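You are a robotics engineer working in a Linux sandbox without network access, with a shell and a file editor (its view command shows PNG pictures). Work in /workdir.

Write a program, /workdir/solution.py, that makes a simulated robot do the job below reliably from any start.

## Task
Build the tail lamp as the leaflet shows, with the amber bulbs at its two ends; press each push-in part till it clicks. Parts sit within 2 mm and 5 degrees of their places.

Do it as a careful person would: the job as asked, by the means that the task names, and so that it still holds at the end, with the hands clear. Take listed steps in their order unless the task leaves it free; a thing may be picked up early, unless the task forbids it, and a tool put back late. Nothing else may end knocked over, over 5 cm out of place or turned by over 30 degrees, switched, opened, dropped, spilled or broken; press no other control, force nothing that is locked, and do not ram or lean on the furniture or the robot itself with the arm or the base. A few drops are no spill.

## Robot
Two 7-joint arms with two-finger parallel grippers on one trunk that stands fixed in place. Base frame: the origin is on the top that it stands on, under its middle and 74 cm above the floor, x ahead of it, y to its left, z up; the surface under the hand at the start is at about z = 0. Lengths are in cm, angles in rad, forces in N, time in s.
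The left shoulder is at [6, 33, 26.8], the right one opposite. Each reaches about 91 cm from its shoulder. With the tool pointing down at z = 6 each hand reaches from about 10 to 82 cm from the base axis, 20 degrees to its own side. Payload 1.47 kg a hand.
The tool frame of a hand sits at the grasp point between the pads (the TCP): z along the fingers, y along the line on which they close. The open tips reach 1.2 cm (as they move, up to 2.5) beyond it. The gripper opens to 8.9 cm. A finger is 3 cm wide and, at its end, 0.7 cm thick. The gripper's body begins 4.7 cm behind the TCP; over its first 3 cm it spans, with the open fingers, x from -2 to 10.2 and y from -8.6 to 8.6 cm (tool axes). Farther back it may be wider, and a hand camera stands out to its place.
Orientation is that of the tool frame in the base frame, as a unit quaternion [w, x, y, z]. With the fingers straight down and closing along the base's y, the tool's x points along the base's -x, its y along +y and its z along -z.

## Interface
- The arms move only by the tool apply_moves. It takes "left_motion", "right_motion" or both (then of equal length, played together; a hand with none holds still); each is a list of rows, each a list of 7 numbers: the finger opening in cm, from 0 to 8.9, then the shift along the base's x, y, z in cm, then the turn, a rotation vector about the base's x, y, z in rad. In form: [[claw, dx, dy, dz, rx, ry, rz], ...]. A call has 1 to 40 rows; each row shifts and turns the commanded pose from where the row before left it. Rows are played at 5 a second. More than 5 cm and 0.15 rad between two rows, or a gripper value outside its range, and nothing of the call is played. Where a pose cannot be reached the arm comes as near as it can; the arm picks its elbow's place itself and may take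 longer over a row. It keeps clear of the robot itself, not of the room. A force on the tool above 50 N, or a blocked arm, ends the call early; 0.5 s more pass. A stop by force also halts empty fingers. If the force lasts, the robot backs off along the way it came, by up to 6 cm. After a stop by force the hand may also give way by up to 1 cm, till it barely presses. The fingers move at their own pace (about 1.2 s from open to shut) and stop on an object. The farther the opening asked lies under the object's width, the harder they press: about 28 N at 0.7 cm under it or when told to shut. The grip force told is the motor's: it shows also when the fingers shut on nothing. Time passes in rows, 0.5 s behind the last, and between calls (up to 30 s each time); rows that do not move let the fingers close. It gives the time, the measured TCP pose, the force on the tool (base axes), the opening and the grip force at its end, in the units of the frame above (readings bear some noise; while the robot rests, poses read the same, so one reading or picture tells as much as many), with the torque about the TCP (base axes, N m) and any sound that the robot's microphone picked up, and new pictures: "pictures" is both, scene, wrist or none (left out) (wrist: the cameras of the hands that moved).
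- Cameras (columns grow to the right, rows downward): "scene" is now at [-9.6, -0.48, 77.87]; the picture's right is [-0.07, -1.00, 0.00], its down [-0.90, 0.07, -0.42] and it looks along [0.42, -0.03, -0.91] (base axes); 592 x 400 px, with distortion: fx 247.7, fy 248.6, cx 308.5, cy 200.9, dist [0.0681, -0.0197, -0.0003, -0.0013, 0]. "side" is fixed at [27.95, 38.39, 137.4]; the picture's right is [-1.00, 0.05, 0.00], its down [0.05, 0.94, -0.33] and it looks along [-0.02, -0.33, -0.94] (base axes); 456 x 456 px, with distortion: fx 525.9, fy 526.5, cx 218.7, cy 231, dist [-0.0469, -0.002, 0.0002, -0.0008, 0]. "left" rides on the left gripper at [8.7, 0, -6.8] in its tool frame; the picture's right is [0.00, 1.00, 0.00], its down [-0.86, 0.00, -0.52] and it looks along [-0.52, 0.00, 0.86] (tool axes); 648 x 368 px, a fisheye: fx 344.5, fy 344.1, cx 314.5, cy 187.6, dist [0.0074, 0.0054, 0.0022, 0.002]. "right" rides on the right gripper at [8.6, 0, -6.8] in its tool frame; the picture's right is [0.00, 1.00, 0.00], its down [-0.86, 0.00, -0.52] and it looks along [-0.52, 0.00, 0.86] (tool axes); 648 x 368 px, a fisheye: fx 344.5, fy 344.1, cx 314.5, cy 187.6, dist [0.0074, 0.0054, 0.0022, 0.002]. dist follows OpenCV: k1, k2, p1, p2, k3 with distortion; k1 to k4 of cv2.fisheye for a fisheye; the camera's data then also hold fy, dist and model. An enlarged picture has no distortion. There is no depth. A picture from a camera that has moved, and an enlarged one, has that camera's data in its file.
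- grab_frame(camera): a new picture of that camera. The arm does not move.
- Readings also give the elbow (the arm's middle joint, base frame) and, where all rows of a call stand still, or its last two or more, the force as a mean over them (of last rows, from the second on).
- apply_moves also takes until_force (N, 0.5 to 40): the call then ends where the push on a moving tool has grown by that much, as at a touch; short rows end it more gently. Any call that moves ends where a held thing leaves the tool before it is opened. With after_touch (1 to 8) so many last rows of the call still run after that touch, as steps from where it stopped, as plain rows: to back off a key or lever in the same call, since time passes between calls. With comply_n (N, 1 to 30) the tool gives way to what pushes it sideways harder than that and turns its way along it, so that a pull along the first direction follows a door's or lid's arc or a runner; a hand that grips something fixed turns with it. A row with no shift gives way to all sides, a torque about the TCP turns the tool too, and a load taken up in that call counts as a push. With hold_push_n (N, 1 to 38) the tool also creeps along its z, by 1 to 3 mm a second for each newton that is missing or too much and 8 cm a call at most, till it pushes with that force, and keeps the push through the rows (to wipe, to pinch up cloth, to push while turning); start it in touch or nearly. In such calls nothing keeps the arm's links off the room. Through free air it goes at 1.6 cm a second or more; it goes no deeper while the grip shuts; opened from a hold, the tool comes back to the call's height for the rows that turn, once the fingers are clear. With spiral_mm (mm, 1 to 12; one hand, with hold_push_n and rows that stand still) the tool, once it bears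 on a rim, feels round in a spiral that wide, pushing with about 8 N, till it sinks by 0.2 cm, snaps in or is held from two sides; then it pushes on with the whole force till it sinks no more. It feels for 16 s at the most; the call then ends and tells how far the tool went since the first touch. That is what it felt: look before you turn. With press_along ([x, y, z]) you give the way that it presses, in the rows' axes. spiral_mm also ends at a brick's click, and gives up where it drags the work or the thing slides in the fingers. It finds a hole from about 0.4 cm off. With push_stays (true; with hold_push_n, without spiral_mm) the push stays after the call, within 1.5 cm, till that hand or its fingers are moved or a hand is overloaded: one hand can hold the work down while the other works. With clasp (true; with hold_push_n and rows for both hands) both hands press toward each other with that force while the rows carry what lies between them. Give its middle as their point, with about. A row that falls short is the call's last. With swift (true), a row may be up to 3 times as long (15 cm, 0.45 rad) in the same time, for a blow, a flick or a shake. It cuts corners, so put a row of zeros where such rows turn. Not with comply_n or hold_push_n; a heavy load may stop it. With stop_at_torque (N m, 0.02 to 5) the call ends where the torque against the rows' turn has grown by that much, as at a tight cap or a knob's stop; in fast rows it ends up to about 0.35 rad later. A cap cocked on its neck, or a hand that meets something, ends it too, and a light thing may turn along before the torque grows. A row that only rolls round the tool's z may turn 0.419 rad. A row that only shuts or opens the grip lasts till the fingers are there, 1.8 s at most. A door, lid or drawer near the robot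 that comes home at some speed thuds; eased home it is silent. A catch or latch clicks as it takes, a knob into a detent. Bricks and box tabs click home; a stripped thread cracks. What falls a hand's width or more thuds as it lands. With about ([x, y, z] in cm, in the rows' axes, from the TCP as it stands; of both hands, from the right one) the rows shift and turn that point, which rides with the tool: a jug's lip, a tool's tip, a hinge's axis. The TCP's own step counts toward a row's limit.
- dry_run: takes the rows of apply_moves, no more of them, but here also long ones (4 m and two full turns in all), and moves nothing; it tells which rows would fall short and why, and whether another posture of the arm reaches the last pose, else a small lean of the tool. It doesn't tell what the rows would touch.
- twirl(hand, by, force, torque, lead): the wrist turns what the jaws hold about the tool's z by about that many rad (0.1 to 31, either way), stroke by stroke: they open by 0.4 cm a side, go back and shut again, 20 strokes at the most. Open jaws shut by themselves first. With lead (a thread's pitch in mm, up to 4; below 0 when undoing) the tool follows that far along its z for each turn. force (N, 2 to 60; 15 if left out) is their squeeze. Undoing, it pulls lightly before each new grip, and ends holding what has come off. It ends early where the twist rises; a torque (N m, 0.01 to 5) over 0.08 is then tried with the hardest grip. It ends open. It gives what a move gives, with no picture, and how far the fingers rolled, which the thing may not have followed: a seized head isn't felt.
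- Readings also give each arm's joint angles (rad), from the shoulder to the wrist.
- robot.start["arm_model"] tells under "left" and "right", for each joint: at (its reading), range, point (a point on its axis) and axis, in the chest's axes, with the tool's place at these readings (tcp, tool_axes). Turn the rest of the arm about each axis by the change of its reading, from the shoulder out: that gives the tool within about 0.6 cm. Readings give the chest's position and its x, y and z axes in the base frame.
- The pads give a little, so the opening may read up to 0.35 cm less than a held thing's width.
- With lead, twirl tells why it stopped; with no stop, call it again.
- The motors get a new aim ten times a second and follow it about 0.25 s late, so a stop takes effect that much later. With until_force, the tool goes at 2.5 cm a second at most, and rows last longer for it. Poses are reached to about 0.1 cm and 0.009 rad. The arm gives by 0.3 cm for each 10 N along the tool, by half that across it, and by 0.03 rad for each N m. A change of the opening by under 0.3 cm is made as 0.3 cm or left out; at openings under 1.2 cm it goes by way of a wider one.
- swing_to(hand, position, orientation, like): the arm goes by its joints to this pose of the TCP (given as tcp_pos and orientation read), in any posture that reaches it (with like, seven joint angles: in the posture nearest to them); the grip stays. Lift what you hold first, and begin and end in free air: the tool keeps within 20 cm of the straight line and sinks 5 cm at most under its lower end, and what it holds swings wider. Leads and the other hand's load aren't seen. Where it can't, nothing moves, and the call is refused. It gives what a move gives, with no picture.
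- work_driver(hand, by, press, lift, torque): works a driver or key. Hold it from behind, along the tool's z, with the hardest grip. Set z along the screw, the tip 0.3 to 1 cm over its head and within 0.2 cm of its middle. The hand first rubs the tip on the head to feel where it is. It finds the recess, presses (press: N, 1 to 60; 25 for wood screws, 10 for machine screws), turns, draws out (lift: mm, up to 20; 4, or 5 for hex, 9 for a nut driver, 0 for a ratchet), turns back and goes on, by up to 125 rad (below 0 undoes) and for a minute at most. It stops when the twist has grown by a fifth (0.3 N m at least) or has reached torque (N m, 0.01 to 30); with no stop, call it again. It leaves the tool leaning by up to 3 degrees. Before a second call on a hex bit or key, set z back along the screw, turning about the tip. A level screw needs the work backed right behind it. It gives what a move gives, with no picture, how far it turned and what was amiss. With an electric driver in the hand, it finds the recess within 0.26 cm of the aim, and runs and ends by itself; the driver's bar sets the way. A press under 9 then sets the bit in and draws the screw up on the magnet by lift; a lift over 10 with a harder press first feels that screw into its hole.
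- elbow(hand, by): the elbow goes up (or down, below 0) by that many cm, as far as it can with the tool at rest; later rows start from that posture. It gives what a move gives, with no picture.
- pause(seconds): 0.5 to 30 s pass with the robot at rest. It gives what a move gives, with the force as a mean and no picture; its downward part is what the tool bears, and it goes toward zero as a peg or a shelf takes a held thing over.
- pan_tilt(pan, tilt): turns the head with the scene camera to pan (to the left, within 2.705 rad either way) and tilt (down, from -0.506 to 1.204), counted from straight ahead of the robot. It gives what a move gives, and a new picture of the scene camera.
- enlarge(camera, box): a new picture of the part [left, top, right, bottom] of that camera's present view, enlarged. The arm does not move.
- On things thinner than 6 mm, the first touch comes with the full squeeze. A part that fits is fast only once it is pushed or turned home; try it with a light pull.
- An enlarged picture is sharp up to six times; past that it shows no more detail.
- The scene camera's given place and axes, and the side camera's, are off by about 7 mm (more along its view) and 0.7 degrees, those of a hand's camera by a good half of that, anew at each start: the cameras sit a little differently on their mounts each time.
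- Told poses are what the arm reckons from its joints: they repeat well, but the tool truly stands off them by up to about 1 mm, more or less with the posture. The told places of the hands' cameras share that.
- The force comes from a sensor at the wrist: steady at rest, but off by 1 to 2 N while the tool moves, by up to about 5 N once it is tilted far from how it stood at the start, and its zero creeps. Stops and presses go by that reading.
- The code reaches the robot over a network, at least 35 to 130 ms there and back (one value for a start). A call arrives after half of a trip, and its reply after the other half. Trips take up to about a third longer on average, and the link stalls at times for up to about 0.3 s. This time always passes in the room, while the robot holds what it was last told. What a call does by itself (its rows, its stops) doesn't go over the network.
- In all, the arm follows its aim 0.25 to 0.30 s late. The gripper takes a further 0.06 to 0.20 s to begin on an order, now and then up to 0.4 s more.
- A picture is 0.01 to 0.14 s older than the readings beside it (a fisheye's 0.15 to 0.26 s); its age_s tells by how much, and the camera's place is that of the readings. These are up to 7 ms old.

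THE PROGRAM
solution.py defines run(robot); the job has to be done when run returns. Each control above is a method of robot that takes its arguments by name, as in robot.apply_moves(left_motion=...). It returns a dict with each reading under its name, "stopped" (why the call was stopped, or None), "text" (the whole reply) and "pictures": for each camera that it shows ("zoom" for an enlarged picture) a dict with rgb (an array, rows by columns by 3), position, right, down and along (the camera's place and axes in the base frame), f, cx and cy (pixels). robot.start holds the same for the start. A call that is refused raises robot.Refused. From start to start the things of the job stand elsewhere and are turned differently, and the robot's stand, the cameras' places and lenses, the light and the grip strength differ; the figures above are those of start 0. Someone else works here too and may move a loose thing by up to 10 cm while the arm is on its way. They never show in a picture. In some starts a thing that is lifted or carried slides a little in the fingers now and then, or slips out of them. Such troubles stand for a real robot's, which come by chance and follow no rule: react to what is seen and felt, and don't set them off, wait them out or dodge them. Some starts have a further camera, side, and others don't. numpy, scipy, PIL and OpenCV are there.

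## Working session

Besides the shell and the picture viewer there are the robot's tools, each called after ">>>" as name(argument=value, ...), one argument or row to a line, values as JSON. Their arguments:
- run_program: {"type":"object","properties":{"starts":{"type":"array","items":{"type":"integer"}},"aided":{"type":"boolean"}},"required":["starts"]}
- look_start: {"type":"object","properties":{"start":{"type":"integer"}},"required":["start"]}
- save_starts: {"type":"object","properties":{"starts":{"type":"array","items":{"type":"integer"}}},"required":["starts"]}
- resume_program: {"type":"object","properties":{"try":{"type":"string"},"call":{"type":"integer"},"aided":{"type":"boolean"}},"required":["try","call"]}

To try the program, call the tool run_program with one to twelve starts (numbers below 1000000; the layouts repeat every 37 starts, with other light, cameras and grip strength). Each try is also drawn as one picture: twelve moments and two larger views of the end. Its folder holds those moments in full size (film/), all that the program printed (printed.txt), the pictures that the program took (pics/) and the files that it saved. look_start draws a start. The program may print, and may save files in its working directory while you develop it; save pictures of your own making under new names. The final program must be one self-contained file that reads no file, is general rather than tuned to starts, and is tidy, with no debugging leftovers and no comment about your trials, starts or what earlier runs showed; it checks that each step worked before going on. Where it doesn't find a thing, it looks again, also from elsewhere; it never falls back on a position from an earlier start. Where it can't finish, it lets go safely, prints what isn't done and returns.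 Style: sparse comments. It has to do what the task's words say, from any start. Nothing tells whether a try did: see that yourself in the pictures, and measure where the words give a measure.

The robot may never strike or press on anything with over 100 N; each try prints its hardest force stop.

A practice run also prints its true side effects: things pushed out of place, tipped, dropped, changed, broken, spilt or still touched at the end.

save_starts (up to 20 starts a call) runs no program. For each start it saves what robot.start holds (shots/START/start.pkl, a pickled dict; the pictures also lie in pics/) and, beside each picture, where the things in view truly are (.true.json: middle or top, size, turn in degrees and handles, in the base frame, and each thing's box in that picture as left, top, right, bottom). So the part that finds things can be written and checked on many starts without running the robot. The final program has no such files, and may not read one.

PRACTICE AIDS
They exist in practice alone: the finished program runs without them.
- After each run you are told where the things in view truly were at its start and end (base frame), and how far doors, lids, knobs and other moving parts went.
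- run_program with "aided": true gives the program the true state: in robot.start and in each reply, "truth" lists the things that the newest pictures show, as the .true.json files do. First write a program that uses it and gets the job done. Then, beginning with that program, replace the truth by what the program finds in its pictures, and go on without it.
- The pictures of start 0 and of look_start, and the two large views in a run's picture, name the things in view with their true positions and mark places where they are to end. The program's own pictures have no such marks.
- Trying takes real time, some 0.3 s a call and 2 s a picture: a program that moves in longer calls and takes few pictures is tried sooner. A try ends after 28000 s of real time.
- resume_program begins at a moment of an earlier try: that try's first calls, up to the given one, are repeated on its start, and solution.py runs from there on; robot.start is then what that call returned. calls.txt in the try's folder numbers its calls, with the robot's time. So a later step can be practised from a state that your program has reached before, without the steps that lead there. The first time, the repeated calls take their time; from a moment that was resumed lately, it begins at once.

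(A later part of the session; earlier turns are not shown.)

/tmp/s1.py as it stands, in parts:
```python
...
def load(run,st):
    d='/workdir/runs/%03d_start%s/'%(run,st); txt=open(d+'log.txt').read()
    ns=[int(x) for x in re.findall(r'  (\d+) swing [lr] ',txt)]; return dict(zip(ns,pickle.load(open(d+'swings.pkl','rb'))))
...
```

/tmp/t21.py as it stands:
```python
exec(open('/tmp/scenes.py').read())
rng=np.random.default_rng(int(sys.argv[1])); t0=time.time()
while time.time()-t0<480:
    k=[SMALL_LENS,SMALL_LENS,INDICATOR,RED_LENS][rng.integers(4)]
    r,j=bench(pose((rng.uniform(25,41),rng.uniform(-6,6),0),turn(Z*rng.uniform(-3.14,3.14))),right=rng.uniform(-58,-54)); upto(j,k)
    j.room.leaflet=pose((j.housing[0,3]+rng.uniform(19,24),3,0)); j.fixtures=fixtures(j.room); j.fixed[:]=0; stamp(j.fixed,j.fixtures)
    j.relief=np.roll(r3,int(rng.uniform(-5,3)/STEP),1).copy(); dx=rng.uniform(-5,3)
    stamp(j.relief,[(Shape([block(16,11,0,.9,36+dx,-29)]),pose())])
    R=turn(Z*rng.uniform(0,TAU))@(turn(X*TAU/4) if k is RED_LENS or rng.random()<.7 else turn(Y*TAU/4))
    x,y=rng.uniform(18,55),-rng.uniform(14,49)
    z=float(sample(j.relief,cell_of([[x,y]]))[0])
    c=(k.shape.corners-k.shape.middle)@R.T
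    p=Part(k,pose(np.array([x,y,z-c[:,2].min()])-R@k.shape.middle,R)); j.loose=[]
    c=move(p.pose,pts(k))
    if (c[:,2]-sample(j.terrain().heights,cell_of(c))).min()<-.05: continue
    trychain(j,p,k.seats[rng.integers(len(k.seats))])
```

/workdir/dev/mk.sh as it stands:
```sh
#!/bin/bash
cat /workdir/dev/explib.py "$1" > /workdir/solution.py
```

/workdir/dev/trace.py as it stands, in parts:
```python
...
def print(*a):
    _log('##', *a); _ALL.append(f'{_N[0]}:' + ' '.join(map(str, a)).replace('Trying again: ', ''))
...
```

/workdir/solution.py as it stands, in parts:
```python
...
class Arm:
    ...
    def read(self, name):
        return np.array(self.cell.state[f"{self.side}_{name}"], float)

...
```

```bash
cd /workdir; python - <<'E'
import glob,json,collections
d=collections.defaultdict(dict)
for f in sorted(glob.glob('shots/*/pics/*.true.json')+glob.glob('shots/*/*.true.json')):
    s=int(f.split('/')[1]); t=json.load(open(f))
    things=t if isinstance(t,list) else t.get('things',t)
    for th in things:
        n=th.get('name')
        if 'lens' in n: d[s][(n,round(th['centre'][0]),round(th['centre'][1]))]=th
for s in sorted(d):
    print(s,[(n[0][:3],*th['centre'],th['tilt']) for n,th in d[s].items() if th['tilt']>3 or abs(th['centre'][2]-(2.5 if 'small' in n[0] else 3.2))>.15], len(d[s]))
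E
```

```text
0 [] 4
1 [('ind', 47.8, -48.0, 2.8, 9)] 4
2 [('sma', 49.8, -43.1, 2.2, 18)] 4
3 [('red', 52.9, -34.7, 3.0, 8)] 4
4 [] 4
5 [('ind', 25.4, -37.6, 2.8, 9)] 4
6 [] 4
7 [('sma', 40.4, -41.9, 1.3, 90)] 4
8 [('red', 47.9, -24.4, 3.0, 8), ('ind', 46.3, -35.8, 2.9, 10)] 4
9 [('red', 47.4, -24.9, 3.0, 16)] 4
10 [('red', 46.1, -27.4, 3.0, 9), ('sma', 16.3, -33.3, 1.3, 90)] 4
11 [('red', 46.2, -16.0, 2.9, 8)] 4
12 [('sma', 51.6, -42.6, 2.2, 18)] 4
13 [('red', 47.6, -35.8, 2.8, 7), ('ind', 36.6, -13.1, 2.8, 12), ('ind', 44.9, -14.3, 2.9, 10), ('sma', 33.1, -40.2, 1.3, 90)] 4
14 [] 4
15 [('red', 46.6, -15.3, 3.0, 9)] 4
16 [('ind', 18.0, -19.9, 2.9, 13)] 4
17 [('ind', 23.5, -28.3, 2.9, 11)] 4
18 [('red', 52.6, -34.5, 3.1, 9), ('sma', 22.1, -24.1, 1.3, 90)] 4
19 [] 4
```

```bash
cd /workdir; sed -i 's/k=\[SMALL_LENS,SMALL_LENS,INDICATOR,RED_LENS\]\[rng.integers(4)\]/k=SMALL_LENS/; s/<480/<380/; s/trychain(j,p,k.seats\[rng.integers(len(k.seats))\])/trychain(j,p,k.seats[0])/; s/x,y=rng.uniform(18,55),-rng.uniform(14,49)/x,y=rng.uniform(15,56),-rng.choice([rng.uniform(14,49),rng.uniform(40,50)])/' /tmp/t21.py; (timeout 540 python /tmp/t21.py 3 > /tmp/o1.txt 2>&1 &  timeout 540 python /tmp/t21.py 4 > /tmp/o2.txt 2>&1; wait); cat /tmp/o1.txt /tmp/o2.txt | wc -l;  cat /tmp/o1.txt /tmp/o2.txt | grep -v "y[-0-9]*: [rl][0-9]* DIRECT" | grep -v "y[-0-9]*: [rl][0-9/]*>[^>]*t0 [rl][0-9]* DIRECT" | cut -c1-220
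```

```text
14
small lens [ 23.5 -36.1   3. ] t90 y-122: l0/0>[48. 13.]t90 l30/60>[48. 13.]t0 l0 DIRECT gap 2.7 31s
small lens [ 19.2 -43.9   2.1] t90 y-87: side shove[-2.4  0.7] side shove[ 0.  -2.2] side shove[-0.9 -0.2] side shove[-0.9 -0.2] side shove[-0.2 -0.9] side shove[ 0.9 -0.2] top shove[0.8 0.2] gap 9.0 457s
small lens [ 26.  -46.5   1.3] t90 y-112: r0/0>[ 40. -47.]t90 l60 DIRECT gap 0.8 27s
small lens [ 54.5 -43.8   1.3] t90 y-29: r0/0>[23. 13.]t90 l50 DIRECT gap 5.6 11s
small lens [ 26.7 -44.2   1.3] t90 y176: r0/0>[ 40. -11.]t90 l60 DIRECT gap 4.1 42s
```

```bash
cd /workdir; cat src/a_geom.py src/b_kin.py
```

```text
"""Builds the tail lamp: finds every part by fitting its shape to the pictures, then fits them in the leaflet's order."""
import copy
import re
from functools import cache
from itertools import chain, product

import cv2
import numpy as np
from scipy.spatial import ConvexHull
from scipy.spatial.transform import Rotation

X, Y, Z = np.eye(3)
TAU = 2 * np.pi
REST = np.zeros(6)


# ---------------------------------------------------------------- geometry (cm, rad; poses are 4 x 4)

def turn(vector):
    return cv2.Rodrigues(np.asarray(vector, float))[0]


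def rotvec(R):
    return Rotation.from_matrix(R).as_rotvec()


def pose(position=(0, 0, 0), R=None):
    T = np.eye(4)
    T[:3, 3] = position
    if R is not None:
        T[:3, :3] = R
    return T


def inv(T):
    return pose(-T[:3, :3].T @ T[:3, 3], T[:3, :3].T)


def move(T, points):
    return np.asarray(points, float) @ T[:3, :3].T + T[:3, 3]


def shifted(T, by):
    return pose(T[:3, 3] + by, T[:3, :3])


def nudged(T, step):
    return T @ pose(step[:3], turn(step[3:]))


def difference(A, B):
    D = inv(A) @ B
    return np.r_[D[:3, 3], rotvec(D[:3, :3])]


def norm(v):
    return np.linalg.norm(v, axis=-1)


def unit(v):
    return v / np.maximum(norm(v), 1e-9)[..., None]


def wrap(angle, period=TAU):
    return (angle + period / 2) % period - period / 2


def heading(T):
    return np.arctan2(T[1, 0], T[0, 0])


def tilt(T):
    return np.arccos(np.clip(T[2, 2], -1, 1))


def flat_on_table(T):
    return pose(T[:3, 3] * (1, 1, 0), turn(Z * heading(T)))


def ring(r, z, x=0.0, y=0.0, n=48):
    a = np.arange(n) * TAU / n
    return np.c_[x + r * np.cos(a), y + r * np.sin(a), np.full(n, z)]


def lathe(*profile, x=0.0, y=0.0, n=48):
    return np.vstack([ring(r, z, x, y, n) for r, z in profile])


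def oblong(hx, hy, z, x=0.0, y=0.0, r=0.0):
    a = np.linspace(0, TAU / 4, 6 if r else 1)
    corners = [np.c_[sx * (hx - r) + r * np.cos(a + k * TAU / 4), sy * (hy - r) + r * np.sin(a + k * TAU / 4)]
               for k, (sx, sy) in enumerate(((1, 1), (-1, 1), (-1, -1), (1, -1)))]
    flat = np.vstack(corners) + (x, y)
    return np.c_[flat, np.full(len(flat), z)]


def block(hx, hy, z0, z1, x=0.0, y=0.0, r=0.0):
    return np.vstack([oblong(hx, hy, z0, x, y, r), oblong(hx, hy, z1, x, y, r)])


def wire(corners, radius):
    cube = block(radius, radius, -radius, radius)
    return [np.vstack([cube + a, cube + b]) for a, b in zip(corners, corners[1:])]


def along(corners, step):
    """Evenly spaced points on a closed polyline, with the line's direction at each."""
    line = np.vstack([corners, corners[:1]])
    legs = np.diff(line, axis=0)
    ends = np.r_[0, np.cumsum(norm(legs))]
    n = max(2, int(ends[-1] / step))
    at = (np.arange(n) + 0.5) * ends[-1] / n
    k = np.searchsorted(ends, at) - 1
    ways = unit(legs[k])
    return line[k] + ways * (at - ends[k])[:, None], ways


class Solid:
    """A convex piece of a shape."""

    def __init__(self, corners, drawn=True):
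        hull = ConvexHull(corners)
        self.corners, self.drawn = corners[hull.vertices], drawn
        self.planes = np.unique(hull.equations.round(5), axis=0)
        self.middle = self.corners.mean(0)
        self.radius = norm(self.corners - self.middle).max()

    def silhouette(self, eye):
        ahead = unit(self.middle - eye)
        side = unit(np.cross(ahead, (0.13, 0.27, 0.95) if abs(ahead[2]) < 0.8 else X))
        seen = (self.corners - eye) @ np.c_[side, np.cross(ahead, side), ahead]
        flat = (1000 * seen[:, :2] / np.maximum(seen[:, 2:], 0.1)).astype(np.float32)
        return self.corners[cv2.convexHull(flat, returnPoints=False)[:, 0]]

    def hides(self, eye, points, margin=-0.015):
        rays = points - eye
        out = norm(np.cross(unit(rays), self.middle - eye)) < self.radius + abs(margin)
        if out.any():
            room = margin - self.planes[:, :3] @ eye - self.planes[:, 3]
            rate = rays[out] @ self.planes[:, :3].T
            t = room / np.where(np.abs(rate) < 1e-9, 1e-9, rate)
            first = np.where(rate < -1e-9, t, 0).max(1)
            out[out] = first < np.minimum(np.where(rate > -1e-9, t, 1).min(1), 1)
        return out

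    def depth(self, points):
        return -(points @ self.planes[:, :3].T + self.planes[:, 3]).max(1)


class Shape:
    """Convex solids, whose silhouettes show as edges, and further closed curves that do.

    Hidden solids only cover what lies behind them; the first `clear` solids cover nothing."""

    def __init__(self, solids, curves=(), hidden=(), clear=0):
        self.solids = [Solid(s) for s in solids] + [Solid(s, False) for s in hidden]
        self.opaque = self.solids[clear:]
        self.curves = list(curves)
        self.corners = np.vstack([s.corners for s in self.solids])
        self.middle = (self.corners.min(0) + self.corners.max(0)) / 2
        self.radius = norm(self.corners - self.middle).max()

    def edges(self, eye, step, outline=False):
        """Points on the edges seen from eye, and their directions; with outline, only those against the background."""
        lines = [along(s.silhouette(eye), step) for s in self.solids if s.drawn]
        lines += [] if outline else [along(c, step) for c in self.curves]
        points, ways = (np.vstack(x) for x in zip(*lines))
        seen = np.ones(len(points), bool)
        for s in self.opaque:
            seen &= ~s.hides(eye, 2 * points - eye if outline and s.drawn else points)
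        return points[seen], ways[seen]


# ---------------------------------------------------------------- the arms and the room

SHOULDER = {"left": np.array([6, 33, 26.8]), "right": np.array([6, -33, 26.8])}
SIGNS = {"left": np.array([-1, 1, -1, 1, -1, 1, -1.0]), "right": np.ones(7)}
UPPER, FORE, WRIST, HAND = np.array([[5.25, 0, 29.3], [-7.75, 0, 34.25], [-7.6, 0, 9.7], [0, 0, 14.98]])
LOWEST = np.array([-2.1, -1.4, -2.1, 0.1, -2.0, -0.4, -3.05])
HIGHEST = np.array([2.1, 1.7, 2.1, 3.02, 2.0, 2.45, 3.05])
WAITING = np.array([0, -0.6, 0, 1.6, 0, 2.14, 0])
REACHING = np.array([0, -0.1, 0, 1.8, 0, 1.44, 0])
FLANGE = np.diag([-1.0, -1, 1])
DOWN = np.diag([-1.0, 1, -1])
CAMERA = pose((8.66, 0, -6.78), turn(Y * -0.544) @ turn(Z * TAU / 4))
OPEN = 8.9
# Balls that cover an arm: link, place on it, radius toward the walls, radius toward the table and the other arm.
BALLS = np.array([
    (0, 0, 0, 10, 10.5, 5), (0, 0, 0, 20, 10, 5), (0, 5.25, 0, 29.3, 12, 8),
    (1, -7.75, 0, 8, 11, 7), (1, -7.75, 0, 17, 7.5, 5), (1, -7.75, 0, 26, 8, 5),
    (2, 0, 0, 0, 9, 6), (2, -7.6, 0, 0, 7, 5), (2, -7.6, 0, 7, 4.5, 4.2),
    (3, 0, 0, -13, 4.5, 4.2), (3, 0, 2.2, -8.5, 3.8, 3.6), (3, 0, -2.2, -8.5, 3.8, 3.6),
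    (3, 0, 6, -4.5, 2.6, 2.2), (3, 0, -6, -4.5, 2.6, 2.2), (3, -4, 0, -8.8, 2.6, 2.4), (3, -4, 0, -11.2, 2.6, 2.4),
    (3, 9.3, 0, -7.8, 2.6, 2.4), (3, 5.8, 0, -10.7, 2, 1.8)])
LINK = BALLS[:, 0].astype(int)
# Balls by which the robot keeps clear of itself: on the wrist and hand (link, place, radius), and fixed (place, radius).
GUARD = np.array([
    (2, 0, 0, 0, 5), (2, -7.6, 0, 0, 5), (2, -7.6, 0, 7, 4.2), (3, 0, 0, -13, 4.2), (3, 0, 0, -9, 3.9), (3, -2.1, 0, -10, 3.8),
    (3, 0, 5.7, -5.8, 1.3), (3, 0, -5.7, -5.8, 1.3), (3, 8.6, 0, -8.4, 2.2), (3, 5.8, 0, -10.7, 1.8)])
FEET = np.array([(7.65, 33, 5.8, 7.8), (7.65, -33, 5.8, 7.8), (0.5, 0, 3.75, 5.7)])
BODY = np.vstack([FEET, [(x, y, z, r) for y in (33, -33) for x, z, r in ((7.1, 15, 6.4), (6, 21, 6.5), (6, 27, 8.3))]])


def spin(axis, angles):
    c, s = np.cos(angles), np.sin(angles)
    R = np.zeros(np.shape(angles) + (3, 3))
    i, j = (axis + 1) % 3, (axis + 2) % 3
    R[..., axis, axis], R[..., i, i], R[..., j, j], R[..., j, i], R[..., i, j] = 1, c, c, s, -s
    return R


def links(side, q):
    """Origins and axes of the upper arm, forearm, wrist and tool for each row of joint angles."""
    q = np.atleast_2d(q) * SIGNS[side]
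    upper = spin(2, q[:, 0]) @ spin(1, q[:, 1]) @ spin(2, q[:, 2])
    fore = upper @ spin(1, q[:, 3])
    wrist = fore @ spin(2, q[:, 4]) @ spin(1, q[:, 5])
    tool = wrist @ spin(2, q[:, 6]) @ FLANGE
    steps = np.stack([0 * upper[:, 0] + SHOULDER[side], upper @ UPPER, fore @ FORE, wrist @ WRIST + tool @ HAND], 1)
    return steps.cumsum(1), np.stack([upper, fore, wrist, tool], 1)


def balls(frames, table=BALLS):
    (origins, axes), link = frames, table[:, 0].astype(int)
    return origins[:, link] + np.einsum("nbij,bj->nbi", axes[:, link], table[:, 1:4])


def gap_to_robot(points, radius):
    x, y, z = np.moveaxis(points, -1, 0)
    trunk = np.hypot(x + 0.12 * z, y) - np.where(z > 62, 9, 3.3)
    return np.minimum(trunk, (norm(points[..., None, :] - BODY[:, :3]) - BODY[:, 3]).min(-1)) - radius


def uphill(places):
    """The way up from these places, for each cm of height: it leans away from the robot's bulging feet."""
    out = (places[..., None, :] - FEET[:, :3]) * (1, 1, 0)
    return Z + (unit(out) * np.clip((FEET[:, 3] + 3.7 - norm(out)) / 7, 0, 0.5)[..., None]).sum(-2)


def postures(side, T, n=120):
    """All joint angles that put the tool at T, one family for each angle of the last joint."""
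    q7 = np.linspace(-2.95, 2.95, n)
    wrist = T[:3, :3] @ FLANGE @ spin(2, -q7)
    reach = T[:3, 3] - T[:3, :3] @ HAND - wrist @ WRIST - SHOULDER[side]
    bend = ((reach ** 2).sum(1) - UPPER @ UPPER - FORE @ FORE) / (2 * norm(UPPER) * norm(FORE))
    q4 = np.arccos(np.clip(bend, -1, 1)) + np.arctan2(UPPER[0], UPPER[2]) - np.arctan2(FORE[0], FORE[2])
    in_fore, in_wrist = spin(1, -q4) @ UPPER + FORE, np.einsum("nji,nj->ni", wrist, reach)
    sine = -in_wrist[:, 1] / np.minimum(in_fore[:, 0], -1e-6)
    valid = (np.abs(bend) < 1) & (np.abs(sine) < 1)
    found = []
    for q5 in (np.arcsin(np.clip(sine, -1, 1)), wrap(np.pi - np.arcsin(np.clip(sine, -1, 1)))):
        q6 = wrap(np.arctan2(in_fore[:, 0] * np.cos(q5), in_fore[:, 2]) - np.arctan2(in_wrist[:, 0], in_wrist[:, 2]))
        R = wrist @ spin(1, -q6) @ spin(2, -q5) @ spin(1, -q4)
        for s in (1, -1):
            shoulder = (np.arctan2(s * R[:, 1, 2], s * R[:, 0, 2]), s * np.arccos(np.clip(R[:, 2, 2], -1, 1)),
                        np.arctan2(s * R[:, 2, 1], -s * R[:, 2, 0]))
            found.append(np.stack([*shoulder, q4, q5, q6, q7], 1)[valid])
    q = np.vstack(found) * SIGNS[side]
    return q[((q > LOWEST + 0.06) & (q < HIGHEST - 0.06)).all(1)]


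class Room:
    """What the arms must keep off: the table, two walls and the leaflet."""

    def __init__(self):
        self.right, self.back, self.left = -52.0, 66.0, 54.0
        self.leaflet, self.half = pose((49, 5, 0)), 35.0

    def gap(self, points, radius):
        x, y, z = np.moveaxis(points, -1, 0)
        behind, aside, _ = np.moveaxis(move(inv(self.leaflet), points), -1, 0)
        outside = np.stack([z * 0.515 - behind * 0.857, np.abs(aside) - self.half, z - 26])
        leaflet = np.where(outside.max(0) > 0, norm(np.moveaxis(np.maximum(outside, 0), 0, -1)), outside.max(0))
        shelf = np.maximum(self.left + 2 - y, z - 16)
        return np.min([y - self.right, self.back - x, leaflet, shelf, z], axis=0) - radius
```

```bash
cd /workdir; cat src/c_cues.py src/c_view.py src/d_lamp.py; cat mk.sh; grep -n "raw" dev/trace.py
```

```text
# ---------------------------------------------------------------- colour cues (of the logarithms of red, green and blue)

def light(r, g, b):
    return (r + g + b) / 3


def shade(r, g, b):
    return -light(r, g, b)


def warmth(r, g, b):
    """Alike for the table and the trays, zero for grey."""
    return 0.8 * r - 0.2 * g - 0.6 * b


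def green(r, g, b):
    return ramp(g - (r + b) / 2, 0.07, 0.12) * ramp(g - r, 0.06, 0.12) * ramp(g - b, -0.02, 0.04)


def grey(r, g, b):
    return ramp(warmth(r, g, b), -0.13, 0.0) * ramp(warmth(r, g, b), 0.2, 0.08) * ramp(light(r, g, b), 3.9, 4.3)


def glass(r, g, b):
    return 0.7 * grey(r, g, b) + 0.5 * ramp(light(r, g, b), 4.4, 5.4) * ramp(warmth(r, g, b), 0.2, 0.08)


def black(r, g, b):
    return ramp(light(r, g, b), 4.85, 4.15) * ramp(warmth(r, g, b), -0.09, -0.03) * ramp(warmth(r, g, b), 0.25, 0.12)


def amber(r, g, b):
    return ramp(r - g + 0.55 * (b - g), 0.06, 0.22) * ramp(g - b - 0.3 * (r - g), -0.05, 0.1)


def red(r, g, b):
    return ramp(r - g, 0.1, 0.5) * ramp(b - g + 0.45 * (r - g), -0.05, 0.08)


def blue(r, g, b):
    return ramp(b - r, 0.2, 0.6)


def brass(r, g, b):
    return ramp(r - b, -0.05, 0.5)


def zinc(r, g, b):
    return ramp(r - b, -0.02, 0.22) * ramp(r - g + 0.35 * (b - g), 0.05, -0.01)


def wood(r, g, b):
    return ramp(r - b, 0.08, 0.25) * ramp(r - g + 0.55 * (b - g), 0.3, 0.18)


# ---------------------------------------------------------------- pictures

class View:
    """An enlarged picture. Colours are kept as logarithms, so that a shadow only shifts them."""

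    def __init__(self, picture, mount=np.eye(4), white=np.zeros(3)):
        U, _, W = np.linalg.svd(np.c_[picture["right"], picture["down"], picture["along"]])
        self.told = pose(picture["position"], U @ W)
        self.pose = self.told @ mount
        self.f, self.centre = picture["f"], np.array([picture["cx"], picture["cy"]])
        self.size = np.array(picture["rgb"].shape[1::-1])
        self.tone = (np.log(cv2.GaussianBlur(picture["rgb"].astype(np.float32), (0, 0), 0.8) + 10) - white).astype(np.float32)
        self.free = np.ones(self.tone.shape[:2], np.uint8)
        self.maps = {}

    @property
    def eye(self):
        return self.pose[:3, 3]

    def project(self, points, camera=None):
        seen = move(inv(self.pose if camera is None else camera), points)
        return self.f * seen[..., :2] / np.maximum(seen[..., 2:], 0.5) + self.centre

    def scale(self, point):
        """Pixels to the centimetre at that point."""
        return self.f / max((point - self.eye) @ self.pose[:3, 2], 0.5)

    def ground(self, pixels, z=0.0):
        rays = np.c_[(np.atleast_2d(pixels) - self.centre) / self.f, np.ones(len(np.atleast_2d(pixels)))] @ self.pose[:3, :3].T
        return self.eye + rays * (z - self.eye[2]) / np.minimum(rays[:, 2:], -0.05)

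    def map(self, cue):
        if cue not in self.maps:
            self.maps[cue] = cue(*np.moveaxis(self.tone, 2, 0)).astype(np.float32)
        return self.maps[cue]

    def sees(self, pixels):
        return sample(self.free, pixels, cv2.BORDER_CONSTANT) > 0

    def without(self, things, margin):
        """The same view, less what these things (shapes with their poses) take up."""
        view = copy.copy(self)
        view.free = self.free.copy()
        for shape, T in things:
            clouds = [move(T, s.corners) for s in shape.solids]
            ahead = [c[(c - self.eye) @ self.pose[:3, 2] > 0.5] for c in clouds]
            taken = paint(np.zeros_like(self.free), [self.project(c) for c in ahead if len(c)])
            if taken.any():
                reach = min(1 + int(margin * self.scale(move(T, shape.middle))), 40)
                view.free &= 1 - cv2.dilate(taken, np.ones((2 * reach + 1,) * 2, np.uint8))
        return view


def sample(image, pixels, border=cv2.BORDER_REPLICATE):
    flat = np.asarray(pixels, np.float32).reshape(-1, 2)
    padded = np.resize(flat, (len(flat) // 512 + 1, 512, 2)) if len(flat) else np.zeros((1, 512, 2), np.float32)
    values = cv2.remap(image, padded, None, cv2.INTER_LINEAR, borderMode=border)
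    return values.reshape(-1, *image.shape[2:])[:len(flat)].reshape(np.shape(pixels)[:-1] + image.shape[2:])


def paint(image, clouds, value=1):
    for cloud in clouds:
        cv2.fillConvexPoly(image, cv2.convexHull(np.round(np.clip(cloud, -4000, 4000) * 16).astype(np.int32)), value, cv2.LINE_8, 4)
    return image


def blur(image, sigma):
    return cv2.GaussianBlur(image, (0, 0), sigma)


def ramp(value, zero, one):
    return np.clip((value - zero) / (one - zero), 0, 1)


def balance(views):
    """The tint and level that bring the table to its standard green."""
    r, g, b = np.vstack([view.tone[::4, ::4].reshape(-1, 3) for view in views]).T
    green = (r - g < -0.12) & (b - g < -0.05) & (g > 3.8)
    return np.array([np.median((r - g)[green]) + 0.23, 0, np.median((b - g)[green]) + 0.15]) + np.percentile(g[green], 90) - 5


class Match:
    """The picture's edges nearest to those that a shape at T would show; with a cue, where that cue drops outward."""

    def __init__(self, view, shape, T, reach, cue=None):
        self.view = view
        scale = view.scale(move(T, shape.middle))
        points, ways = shape.edges(move(inv(T), view.eye), max(shape.radius / 60, 4 / scale), bool(cue))
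        pixels = view.project(move(T, points))
        ways = unit(view.project(move(T, points + 0.01 * ways)) - pixels)
        seen = view.sees(pixels)
        self.points, pixels, ways = points[seen], pixels[seen], ways[seen]
        self.normals = np.c_[-ways[:, 1], ways[:, 0]]
        self.reach = max(reach * scale, 1.5)
        across = np.arange(-np.ceil(self.reach) - 1.5, np.ceil(self.reach) + 1.6, 0.5)
        lines = pixels[:, None] + across[:, None] * self.normals[:, None]
        profile = sum(sample(view.map(cue) if cue else view.tone, lines + k * ways[:, None]) for k in (-1.5, 0, 1.5)) / 3
        step = profile[:, 4:] - profile[:, :-4]
        steep = np.maximum(step, 0) if cue else np.sqrt(step.mean(2) ** 2 + 4 * step.var(2))
        across = across[3:-3]
        peaks = (steep[:, 1:-1] >= steep[:, 2:]) & (steep[:, 1:-1] > steep[:, :-2])
        liking = peaks * np.sqrt(np.minimum(steep[:, 1:-1], 0.5)) * np.exp(-0.5 * (across / (0.6 * self.reach)) ** 2)
        row, k = np.arange(len(pixels)), liking.argmax(1)
        a, b, c = steep[row, k], steep[row, k + 1], steep[row, k + 2]
        self.offsets = across[k] + np.clip(0.25 * (a - c) / np.minimum(a - 2 * b + c, -1e-6), -0.5, 0.5)
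        self.targets = pixels + self.offsets[:, None] * self.normals
        self.weights = ramp(b, 0.012, 0.07) * (liking.max(1) > 0)

    def errors(self, T, camera=None):
        return ((self.view.project(move(T, self.points), camera) - self.targets) * self.normals).sum(1)


def solve(errors, matches, spread, start=None, gain=0.3):
    """Robust least squares for a step whose parts are expected within spread of zero."""
    x = np.zeros(len(spread)) if start is None else start
    weights = np.concatenate([m.weights for m in matches])
    reach = np.concatenate([np.full(len(m.weights), m.reach) for m in matches])
    base = errors(x)
    J = np.stack([(errors(x + 1e-4 * e) - base) / 1e-4 for e in np.eye(len(x))], 1)
    step, prior = np.zeros(len(x)), 1 / np.square(spread)
    for k in range(7):
        width = np.maximum(reach / (1.2 + 0.6 * k), 0.6)
        w = gain * weights / (1 + ((base + J @ step) / width) ** 2) ** 2
        step = -np.linalg.solve(J.T @ (J * w[:, None]) + np.diag(prior), J.T @ (w * base) + prior * x)
    return x + step


def fit(views, looks, T, spread, reaches, about=None, swell=1e-5, doubt=0.0):
    """Moves shapes, each with its cue, onto the pictures' edges.

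    The spread is in the axes of the pose about. swell is the share by which the shapes' size may be off,
    doubt the distance by which whole stretches of their edges may."""
    middle = pose(looks[0][0].middle)
    about = T @ middle if about is None else about
    held = inv(about) @ T

    def errors(x):
        swollen = nudged(about, x[:6]) @ held @ middle @ np.diag([1 + x[6]] * 3 + [1]) @ inv(middle)
        return np.concatenate([m.errors(swollen) for m in matches])

    x = np.zeros(7)
    for reach in reaches:
        matches = [Match(view, shape, nudged(about, x[:6]) @ held, reach, cue) for view in views for shape, cue in looks]
        shown = sum(m.weights.sum() for m in matches)
        x = solve(errors, matches, np.r_[spread, swell], x, 1 / (3.3 + shown / 12 * (doubt * views[0].scale(T[:3, 3])) ** 2))
    return nudged(about, x[:6]) @ held


def agreement(views, looks, T, within=0.05):
    """The share of the shapes' edges that the pictures show."""
    matches = [Match(view, shape, T, 2 * within, cue) for view in views for shape, cue in looks]
    shown = np.concatenate([m.weights * np.exp(-(2 * m.offsets / m.reach) ** 2) for m in matches])
    return shown.sum() / max(len(shown), 20)


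# ---------------------------------------------------------------- the housing (origin: on the table, under its middle)

SOCKETS, PLATE = (-9.3, -2.75, 2.75, 9.3), (15.98, 7.79, 1.1)
FLOOR, RIM, LEDGE_Y, RELAY_Y, TAB_X, TAB_TOP, PIN_X = 2.8, 3.38, -5.3, 5.5, 14.3, 2.39, 5.8


def housing_shape():
    solids = [lathe((1.1, FLOOR), (1.1, 3.7), (1.02, 3.8), x=x, n=24) for x in SOCKETS]
    solids += [lathe((0.755, FLOOR), (0.755, 3.5), (0.675, 3.6), y=LEDGE_Y, n=24), block(1.7, 1.7, 2.1, 3.29, y=RELAY_Y),
               np.vstack([block(*PLATE[:2], 0.25, 0.85), block(15.73, 7.54, 0, PLATE[2])]),
               block(15.9, 1.49, 1.1, TAB_TOP), block(8.19, 2.1, 1.1, FLOOR, y=-5.09)]
    curves = [oblong(0.735, 0.27, 3.8, x) for x in SOCKETS]
    curves += [oblong(0.48, 0.18, 3.6, y=LEDGE_Y), oblong(1.7, 1.7, 3.29, y=RELAY_Y), oblong(5.75, 2.96, RIM),
               oblong(2.39, 1.59, RIM, y=LEDGE_Y), oblong(2.16, 1.35, RIM, y=LEDGE_Y)]
    for s in (-1, 1):
        curves += [ring(0.43, FLOOR, s * PIN_X, LEDGE_Y, 24), ring(0.705, TAB_TOP, s * TAB_X, 0, 24),
                   oblong(0.13, 0.37, 3.29, s * 0.6, RELAY_Y), oblong(2.96, 2.96, RIM, s * SOCKETS[-1])]
    hidden = [block(12.5, 3.2, 1.1, FLOOR), block(1.7, 2.2, 1.1, 2.1, y=RELAY_Y - 0.5),
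              block(2.39, 0.12, FLOOR, RIM, y=LEDGE_Y - 1.47), block(2.39, 0.12, FLOOR, RIM, y=LEDGE_Y + 1.47)]
    for s in (-1, 1):
        hidden += [block(12.5, 0.12, FLOOR, RIM, y=s * 3.08), block(0.12, 3.2, FLOOR, RIM, s * 12.38),
                   block(0.3, 3.2, FLOOR, RIM, s * 6.04), block(0.12, 1.59, FLOOR, RIM, s * 2.28, LEDGE_Y)]
    return Shape(solids, curves, hidden), Shape(solids[:6], (), hidden)


HOUSING, WHITE_PIECES = housing_shape()


def fingertip(opening):
    """How far the fingers reach beyond the TCP."""
    return 5.5 * np.sqrt(1 - ((opening / 2 - 0.9) / 5.5) ** 2) - 2.99


def finger_shape(opening):
    tip, plates, rest = fingertip(opening), [], []
    for s in (-1, 1):
        pad, plate, back = (block(half, 2, s * (opening / 2 + inner), s * (opening / 2 + outer), 0, tip - end - 2, r)[:, [0, 2, 1]]
                            for inner, outer, half, end, r in ((0, 0.2, 1.5, 0.05, 0.5), (0.2, 0.68, 1.6, 0, 0.5), (0.68, 1.2, 0.8, 0.7, 0)))
        plates += [pad, plate]
        rest += [back, np.vstack([oblong(1.5, 1.3, tip - 4, 0, s * (opening / 2 + 1.7)), oblong(1.5, 2.6, -6, 0, s * (opening / 4 + 3.6))])]
    return Shape(plates, hidden=rest)


def plan_of(view, image, middle, half, z, step):
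    """The picture laid flat on the plane at that height; rows run along y and columns along x."""
    xs, ys = (middle[k] + np.arange(-half[k], half[k] + 1e-6, step) for k in (0, 1))
    grid = np.stack([*np.meshgrid(xs, ys), np.full((len(ys), len(xs)), z)], -1)
    pixels = view.project(grid)
    return grid, sample(image, pixels), view.sees(pixels)


def locate(view, layers, middle, span, yaws):
    """The pose on the table at which each layer's points (all at one height) fall best on its image, and how well."""
    step, best = 0.2, (0, None)
    n = int(max(norm(points[:, :2]).max() for _, points in layers) / step) + 1
    plans = [plan_of(view, image, middle, np.add(span, n * step), points[0, 2], step) for image, points in layers]
    maps = [blur(np.where(seen, plan, 0.4).astype(np.float32), 0.3 / step) for _, plan, seen in plans]
    for yaw in yaws:
        R = turn(Z * yaw)
        score = np.prod([sum(image[n + j:len(image) - n + j, n + i:image.shape[1] - n + i]
                             for i, j, _ in np.round(points @ R.T / step).astype(int)) / len(points)
                         for image, (_, points) in zip(maps, layers)], axis=0)
        j, i = np.unravel_index(score.argmax(), score.shape)
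        if score[j, i] > best[0]:
            best = (score[j, i], pose((*plans[0][0][n + j, n + i, :2], 0), R))
    return best


def spot_housing(view, middle, span, yaws):
    """Finds the bare housing by its white sockets on black."""
    _, tones, seen = plan_of(view, view.map(light), middle, np.add(span, 10), 3.6, 0.3)
    tones = view.map(light) - np.percentile(tones[seen], 5)
    sockets = np.array([(x, 0, 3.6) for x in SOCKETS] + [(0, LEDGE_Y, 3.6), (0, RELAY_Y, 3.6)])
    ground = np.array([(x, y, 3.6) for x in SOCKETS for y in (-2, 2)] + [(x, LEDGE_Y, 3.6) for x in (-6, -3, 3, 6)])
    bright = blur(ramp(tones, 0.7, 1.0), 0.5 * view.scale(np.r_[middle, 3.6]))
    plate = 0.5 + ramp(view.map(blue), 0, 0.2) / 2, np.array([(x, 6.3, 1.1) for x in (-7, -5, 5, 7)])
    score, T = locate(view, [(bright, sockets), (ramp(tones, 0.8, 0.5), ground), plate], middle, span, yaws)
    return T if score > 0.2 else None


def spot_plate(view, near):
    """Finds the housing, whatever it bears, by the blue plate that it lies on."""
    plate = ramp(view.map(blue), 0, 0.25)
    inside, outside = (along(oblong(15.98 + d, 7.79 + d, 1.0), 1.5)[0] for d in (-0.35, 0.4))
    inside = inside[(np.abs(inside[:, 1]) > 4) & (np.abs(inside[:, 0]) > 9) | (inside[:, 1] > 7)]
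    return locate(view, [(plate, inside), (1 - plate, outside)], near[:2, 3], (12, 12), heading(near) + np.arange(-0.6, 0.61, 0.025))


def measure_room(room, whole, near):
    """The walls stand where the table's green ends; the leaflet is a white line 42 cm long on it."""
    grid, plan, seen = plan_of(whole, whole.map(green), (45, 0), (45, 80), 0, 0.5)
    _, labels, stats, _ = cv2.connectedComponentsWithStats(((plan > 0.5) & seen).astype(np.uint8))
    table = (stats[labels, cv2.CC_STAT_AREA] > 1200) & (labels > 0)
    x, y = np.where(table, grid[..., 0], 0), np.where(table, grid[..., 1], 0)
    ahead, beside = (grid[0, :, 0] > 40) & (grid[0, :, 0] < 68), np.abs(np.abs(grid[:, 0, 1]) - 40) < 10
    room.right = min(room.right, np.percentile(y.min(0)[ahead], 30) + 1)
    room.left = np.clip(np.percentile(y.max(0)[ahead], 60), room.left, 62)
    room.back = max(room.back, np.percentile(x.max(1)[beside], 70) - 1)
    foot = [(0.5, y, 0) for y in np.linspace(-20.3, 20.3, 15)]
    before = [(-0.5, y, 0) for y in np.linspace(-20, 20, 15)] + [(0.4, y, 0) for y in (-23, -22.2, -21.8, 21.8, 22.2, 23)]
    paper = near.map(grey) * ramp(near.map(light), 4.6, 4.9)
    score, T = locate(near, [(paper, np.array(foot)), (1 - paper, np.array(before))], (55, 0), (12, 25), np.arange(-0.3, 0.31, 0.015))
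    if score > 0.4:
        room.leaflet, room.half = T, 21.5


def fixtures(room):
    stand = np.vstack([oblong(9, room.half, 0, 8.6), oblong(0.5, room.half, 26, 15.5)])
    column = Shape([lathe((7.0, 0), (7.0, 1.6), n=24), lathe((5.0, 0), (5.0, 22), n=24)])
    return [(Shape([stand]), room.leaflet), (Shape([lathe((5.2, 0), (5.2, 5.5), n=24), lathe((3.5, 0), (3.5, 30), n=16)]), pose()),
            *((column, pose(place * (1, 1, 0))) for place in SHOULDER.values())]


def calibrate(views, rough, opening):
    """The hand camera's true place on its mount, and the housing's pose, from views of the housing and the open fingers."""
    placed = []
    for view in views:
        T = spot_housing(view, rough[:2, 3], (4, 4), heading(rough) + np.arange(-0.12, 0.121, 0.015))
        if T is None:
            return None
        T = fit([view], [(WHITE_PIECES, light)], T, (0.5, 0.5, 0.8, 0.008, 0.008, 0.03), (0.7, 0.5, 0.3, 0.2))
        placed.append(fit([view], [(HOUSING, None)], T, (0.1, 0.1, 0.2, 0.008, 0.008, 0.005), (0.12, 0.1)))
    spread = np.r_[0.5, 0.5, 0.5, 0.008, 0.008, 0.008, 2, 2, 0.01, 1e-4, 1e-4, 0.05, 0.3, np.full(3 * len(views), 0.03)]
    fingers, whole = finger_shape(opening), [copy.copy(view) for view in views]
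    shapes = [HOUSING] * len(views) + [fingers] * len(views)

    def scene(x):
        """The poses of the housing and the camera in each view, then those of the fingers and the camera on the tool."""
        housings = [(nudged(rough, x[6:12]), shifted(nudged(view.told, x[:6]), by)) for view, by in zip(views, x[13:].reshape(-1, 3))]
        return housings + [(pose(x[12] * CAMERA[:3, 2]), nudged(CAMERA, x[:6]))] * len(views)

    def errors(x):
        return np.concatenate([m.errors(*placing) for m, placing in zip(matches, scene(x))])

    def drawn_in(x, reaches):
        for reach in reaches:
            for m in matches:
                m.reach = reach
            x = solve(errors, matches, spread, x)
        for view, (_, camera) in zip(views + whole, scene(x)):
            view.pose = camera
        return x

    matches = [Match(view, HOUSING, T, 0.1) for view, T in zip(views, placed)]
    x = drawn_in(np.zeros(len(spread)), (200, 40, 8, 2))
    for view in whole:
        view.free = np.ones_like(view.free)
    starts = [pose(CAMERA[:3, :3] @ (right, down, -0.15)) for right, down in product((-0.2, -0.07, 0.07, 0.2), (-0.1, 0, 0.1))]
    fits = [fit(whole, [(fingers, None)], T, (0.2, 0.2, 0.2, 1e-4, 1e-4, 1e-4), (0.12, 0.08, 0.05)) for T in starts]
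    T = max(fits, key=lambda T: agreement(whole, [(fingers, None)], T, 0.035))
    matches += [Match(view, fingers, T, 0.05) for view in whole]
    x = drawn_in(x, (40, 8, 2))
    for reach in (0.12, 0.08):
        matches = [Match(view, shape, T, reach) for view, shape, (T, _) in zip(views + whole, shapes, scene(x))]
        x = drawn_in(x, (2,))
    return nudged(np.eye(4), x[:6]), scene(x)[0][0]


def refit_housing(views, T, place):
    """The housing's pose as these views show it round a place on it, and how well they do."""
    looks, about, found = [(HOUSING, None)], T @ pose(place), []
    for reaches in ((0.15, 0.1, 0.07), (0.6, 0.35, 0.15, 0.07)):
        near = fit(views, looks, T, (0.3, 0.3, 0.03, 0.002, 0.002, 0.015), reaches, about)
        found.append((near, agreement(views, looks, near)))
    return max(found, key=lambda f: f[1])
#!/bin/sh
# mk.sh [final]: builds solution.py from src (with the trace unless final)
cd /workdir
if [ "$1" = final ]; then cat src/a_geom.py src/b_kin.py src/c_cues.py src/c_view.py src/d_lamp.py src/d_parts.py src/d_find.py src/e_arm.py src/f_plan.py src/g_cell.py src/h_job.py > solution.py
else (echo "import os; os.environ['OMP_NUM_THREADS'] = os.environ['OPENBLAS_NUM_THREADS'] = '1'"; cat src/a_geom.py src/b_kin.py src/c_cues.py src/c_view.py src/d_lamp.py src/d_parts.py src/d_find.py src/e_arm.py src/f_plan.py src/g_cell.py src/h_job.py dev/trace.py $2) > solution.py; fi
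python -c "import solution" && wc -l solution.py
74:_wrap(None, 'find', lambda a, r: ' '.join(f'{p.raw[0]:.2f}/{p.raw[1]:.2f}' for p in r[:6])); _wrap(None, 'find_held', _held); _wrap(None, 'refit_housing', _housed); _wrap(None, 'best_twin')
```

```bash
cd /workdir; awk 'length>130{print FILENAME":"FNR": "length}' src/*.py | wc -l; awk 'length>130{print FILENAME":"FNR":"$0}' src/*.py; ./mk.sh final; python -m pyflakes solution.py 2>&1 | head; python - <<'E'
import ast,re,collections
s=open('/workdir/solution.py').read(); t=ast.parse(s)
names=collections.Counter(re.findall(r'[A-Za-z_][A-Za-z_0-9]*',s))
for n in ast.walk(t):
    if isinstance(n,(ast.FunctionDef,ast.ClassDef)) and names[n.name]<2: print('unused def',n.name)
    if isinstance(n,ast.Name) and isinstance(n.ctx,ast.Store) and names[n.id]<2: print('unused var',n.id)
    if isinstance(n,ast.Attribute) and isinstance(n.ctx,ast.Store) and names[n.attr]<2: print('unused attr',n.attr)
for f in ast.walk(t):
    if isinstance(f,ast.FunctionDef):
        loads={n.id for n in ast.walk(f) if isinstance(n,ast.Name) and isinstance(n.ctx,ast.Load)}
        stores={n.id for n in ast.walk(f) if isinstance(n,ast.Name) and isinstance(n.ctx,ast.Store)}|{a.arg for a in f.args.args}
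        u=stores-loads-{'_','self'}
        if u: print(f.name,u)
E
```

```text
34
src/c_view.py:65:        cv2.fillConvexPoly(image, cv2.convexHull(np.round(np.clip(cloud, -4000, 4000) * 16).astype(np.int32)), value, cv2.LINE_8, 4)
src/d_find.py:105:        T = fit(views, kind.colours, T, (0.3 * r,) * 3 + (0.25, 0.25, spin), (0.14 * r + 2 * pixel, 0.08 * r + 2 * pixel, 0.04 * r + 2 * pixel))
src/d_find.py:152:        starts = sorted((T @ twin for T in leans for twin in kind.twins[::2]), key=lambda T: -agreement([view], kind.marks, T, 0.07))
src/d_find.py:164:    about = tool @ pose(np.clip(move(part.pose, Z * (kind.low + kind.top) / 2), (-1.2, 0, -1), (1.2, 0, fingertip(arm.span) - 0.3)))
src/d_lamp.py:39:        pad, plate, back = (block(half, 2, s * (opening / 2 + inner), s * (opening / 2 + outer), 0, tip - end - 2, r)[:, [0, 2, 1]]
src/d_lamp.py:40:                            for inner, outer, half, end, r in ((0, 0.2, 1.5, 0.05, 0.5), (0.2, 0.68, 1.6, 0, 0.5), (0.68, 1.2, 0.8, 0.7, 0)))
src/d_lamp.py:42:        rest += [back, np.vstack([oblong(1.5, 1.3, tip - 4, 0, s * (opening / 2 + 1.7)), oblong(1.5, 2.6, -6, 0, s * (opening / 4 + 3.6))])]
src/d_lamp.py:88:    return locate(view, [(plate, inside), (1 - plate, outside)], near[:2, 3], (12, 12), heading(near) + np.arange(-0.6, 0.61, 0.025))
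src/d_lamp.py:104:    score, T = locate(near, [(paper, np.array(foot)), (1 - paper, np.array(before))], (55, 0), (12, 25), np.arange(-0.3, 0.31, 0.015))
src/d_lamp.py:112:    return [(Shape([stand]), room.leaflet), (Shape([lathe((5.2, 0), (5.2, 5.5), n=24), lathe((3.5, 0), (3.5, 30), n=16)]), pose()),
src/d_lamp.py:131:        housings = [(nudged(rough, x[6:12]), shifted(nudged(view.told, x[:6]), by)) for view, by in zip(views, x[13:].reshape(-1, 3))]
src/d_parts.py:11:    the ends of one that may be taken between them. entry is the height of the foot where it meets the mouth of its seat. rests are the slopes at which it may be put down, and flips
src/d_parts.py:97:GROMMET = stud_kind("grommet", black, 0.66, 0.93, 1.1, 1.85, 0.43, 0.13, 1.45, TAB_TOP, rests=(0, 1.17, 1.75), squeeze=0.45, bite=0.5)
src/e_arm.py:79:        """For each posture, its gaps to the room, the things on the table, the robot and the other arm; the fingers count only as they travel."""
src/e_arm.py:120:        """Stops on the straight way between two postures, so close that the tool keeps near its line; None if that way is not free."""
src/e_arm.py:141:        for pull, shares, raised in product((0, 0.1, 0.2, 0.35, 0.6, 1), ((0.5,), (0.2, 0.5, 0.8), (0, 0.5, 1)), (REACHING, WAITING)):
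src/e_arm.py:142:            yield [self.lifted(q + pull * (raised - q) * (np.arange(7) < 6), height) for q in start + np.outer(shares, goal - start)]
src/f_plan.py:59:    return np.array([(sx * x, sy * (opening / 2 + y), fingertip(opening) - back) for x, y, back in points for sx in (-1, 1) for sy in (-1, 1)])
src/f_plan.py:73:    fingers = [(0, s * (opening / 2 + out), fingertip(opening) - back, 1.0) for s in (-1, 1) for out, back in ((-0.2, 0.9), (0.05, 1.9))]
src/f_plan.py:88:        """For each tool pose and the way to it: nothing where the hand is well clear, a little where it is close, infinite where it touches."""
src/f_plan.py:151:    """For each pair of faces: their turns about the part's axis, their distance, and poses of the tool on them, the firmest first.
src/f_plan.py:161:        faces = [(about_z(2, k * TAU / 4), 2 * half[1 - k], pose(Z * (low + top) / 2), half[k], (top - low) / 2) for k in (0, 1) if half[1 - k] < 3.8]
src/f_plan.py:210:            self.known[key] = self.terrain.cost(tools, width, width + 0.7) + 0.8 * np.arccos(np.clip(-tools[..., 2, 2], -1, 1)) ** 2
src/f_plan.py:223:        """A grasp that serves where the part lies and at one of the ends: the tool's pose in the part's frame, the width, the end."""
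src/f_plan.py:271:            gains = np.minimum(sample(space, cell_of(places)), gap_to_robot(places + 3 * Z, 0)).mean(1) - 20 * np.maximum.accumulate(sunk)
src/f_plan.py:277:        """Where the shut fingers are set, beside a part or on it, and the step that takes it toward the open. start has the part on it."""
src/f_plan.py:306:                camera = turn(turn(Z * bearing) @ np.cross(inward, Z) * lean) @ R[:3, :3] @ DOWN @ turn(Y * -slant) @ CAMERA[:3, :3]
src/g_cell.py:135:        return len(kind.seats) - sum(p.kind is kind for p in self.parts) - sum(a.part.kind is kind for a in self.arms.values() if a.part)
src/g_cell.py:148:            if sum(view.sees(view.project(part.middle)) for view in bare) > 2 and settle(bare, part.kind, part.pose, False).score < 0.25:
src/g_cell.py:177:        arm, views = self.look_round(self.arms_for(place, kind.side), place, 15 + radius, 3, radius, 0.4 * (kind is RELAY), [part])
src/h_job.py:6:TAPS = [(s * x, y) for x, ys in ((0.16, [0]), (0.08, [0.14, -0.14]), (0.32, [0]), (0.24, [0.14, -0.14])) for y in ys for s in (1, -1)]
src/h_job.py:182:            view = self.picture(arm, (move(self.housing, seat[:3, 3]) + move(arm.tool, arm.part.middle)) / 2, kind.shape.radius + 6)
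src/h_job.py:236:        """Presses a part with the shut fingers; tells whether it is home. One that should have clicked has to be looked at first."""
src/h_job.py:250:            pressed = touched and arm.tool[2, 3] < T[2, 3] + 0.6 * min(kind.depth, 1) + 0.1 and arm.push(kind.force + 2, comply_n=2)
2124 solution.py
python3.13: No module named pyflakes
unused attr raw
blue {'g'}
brass {'g'}
```

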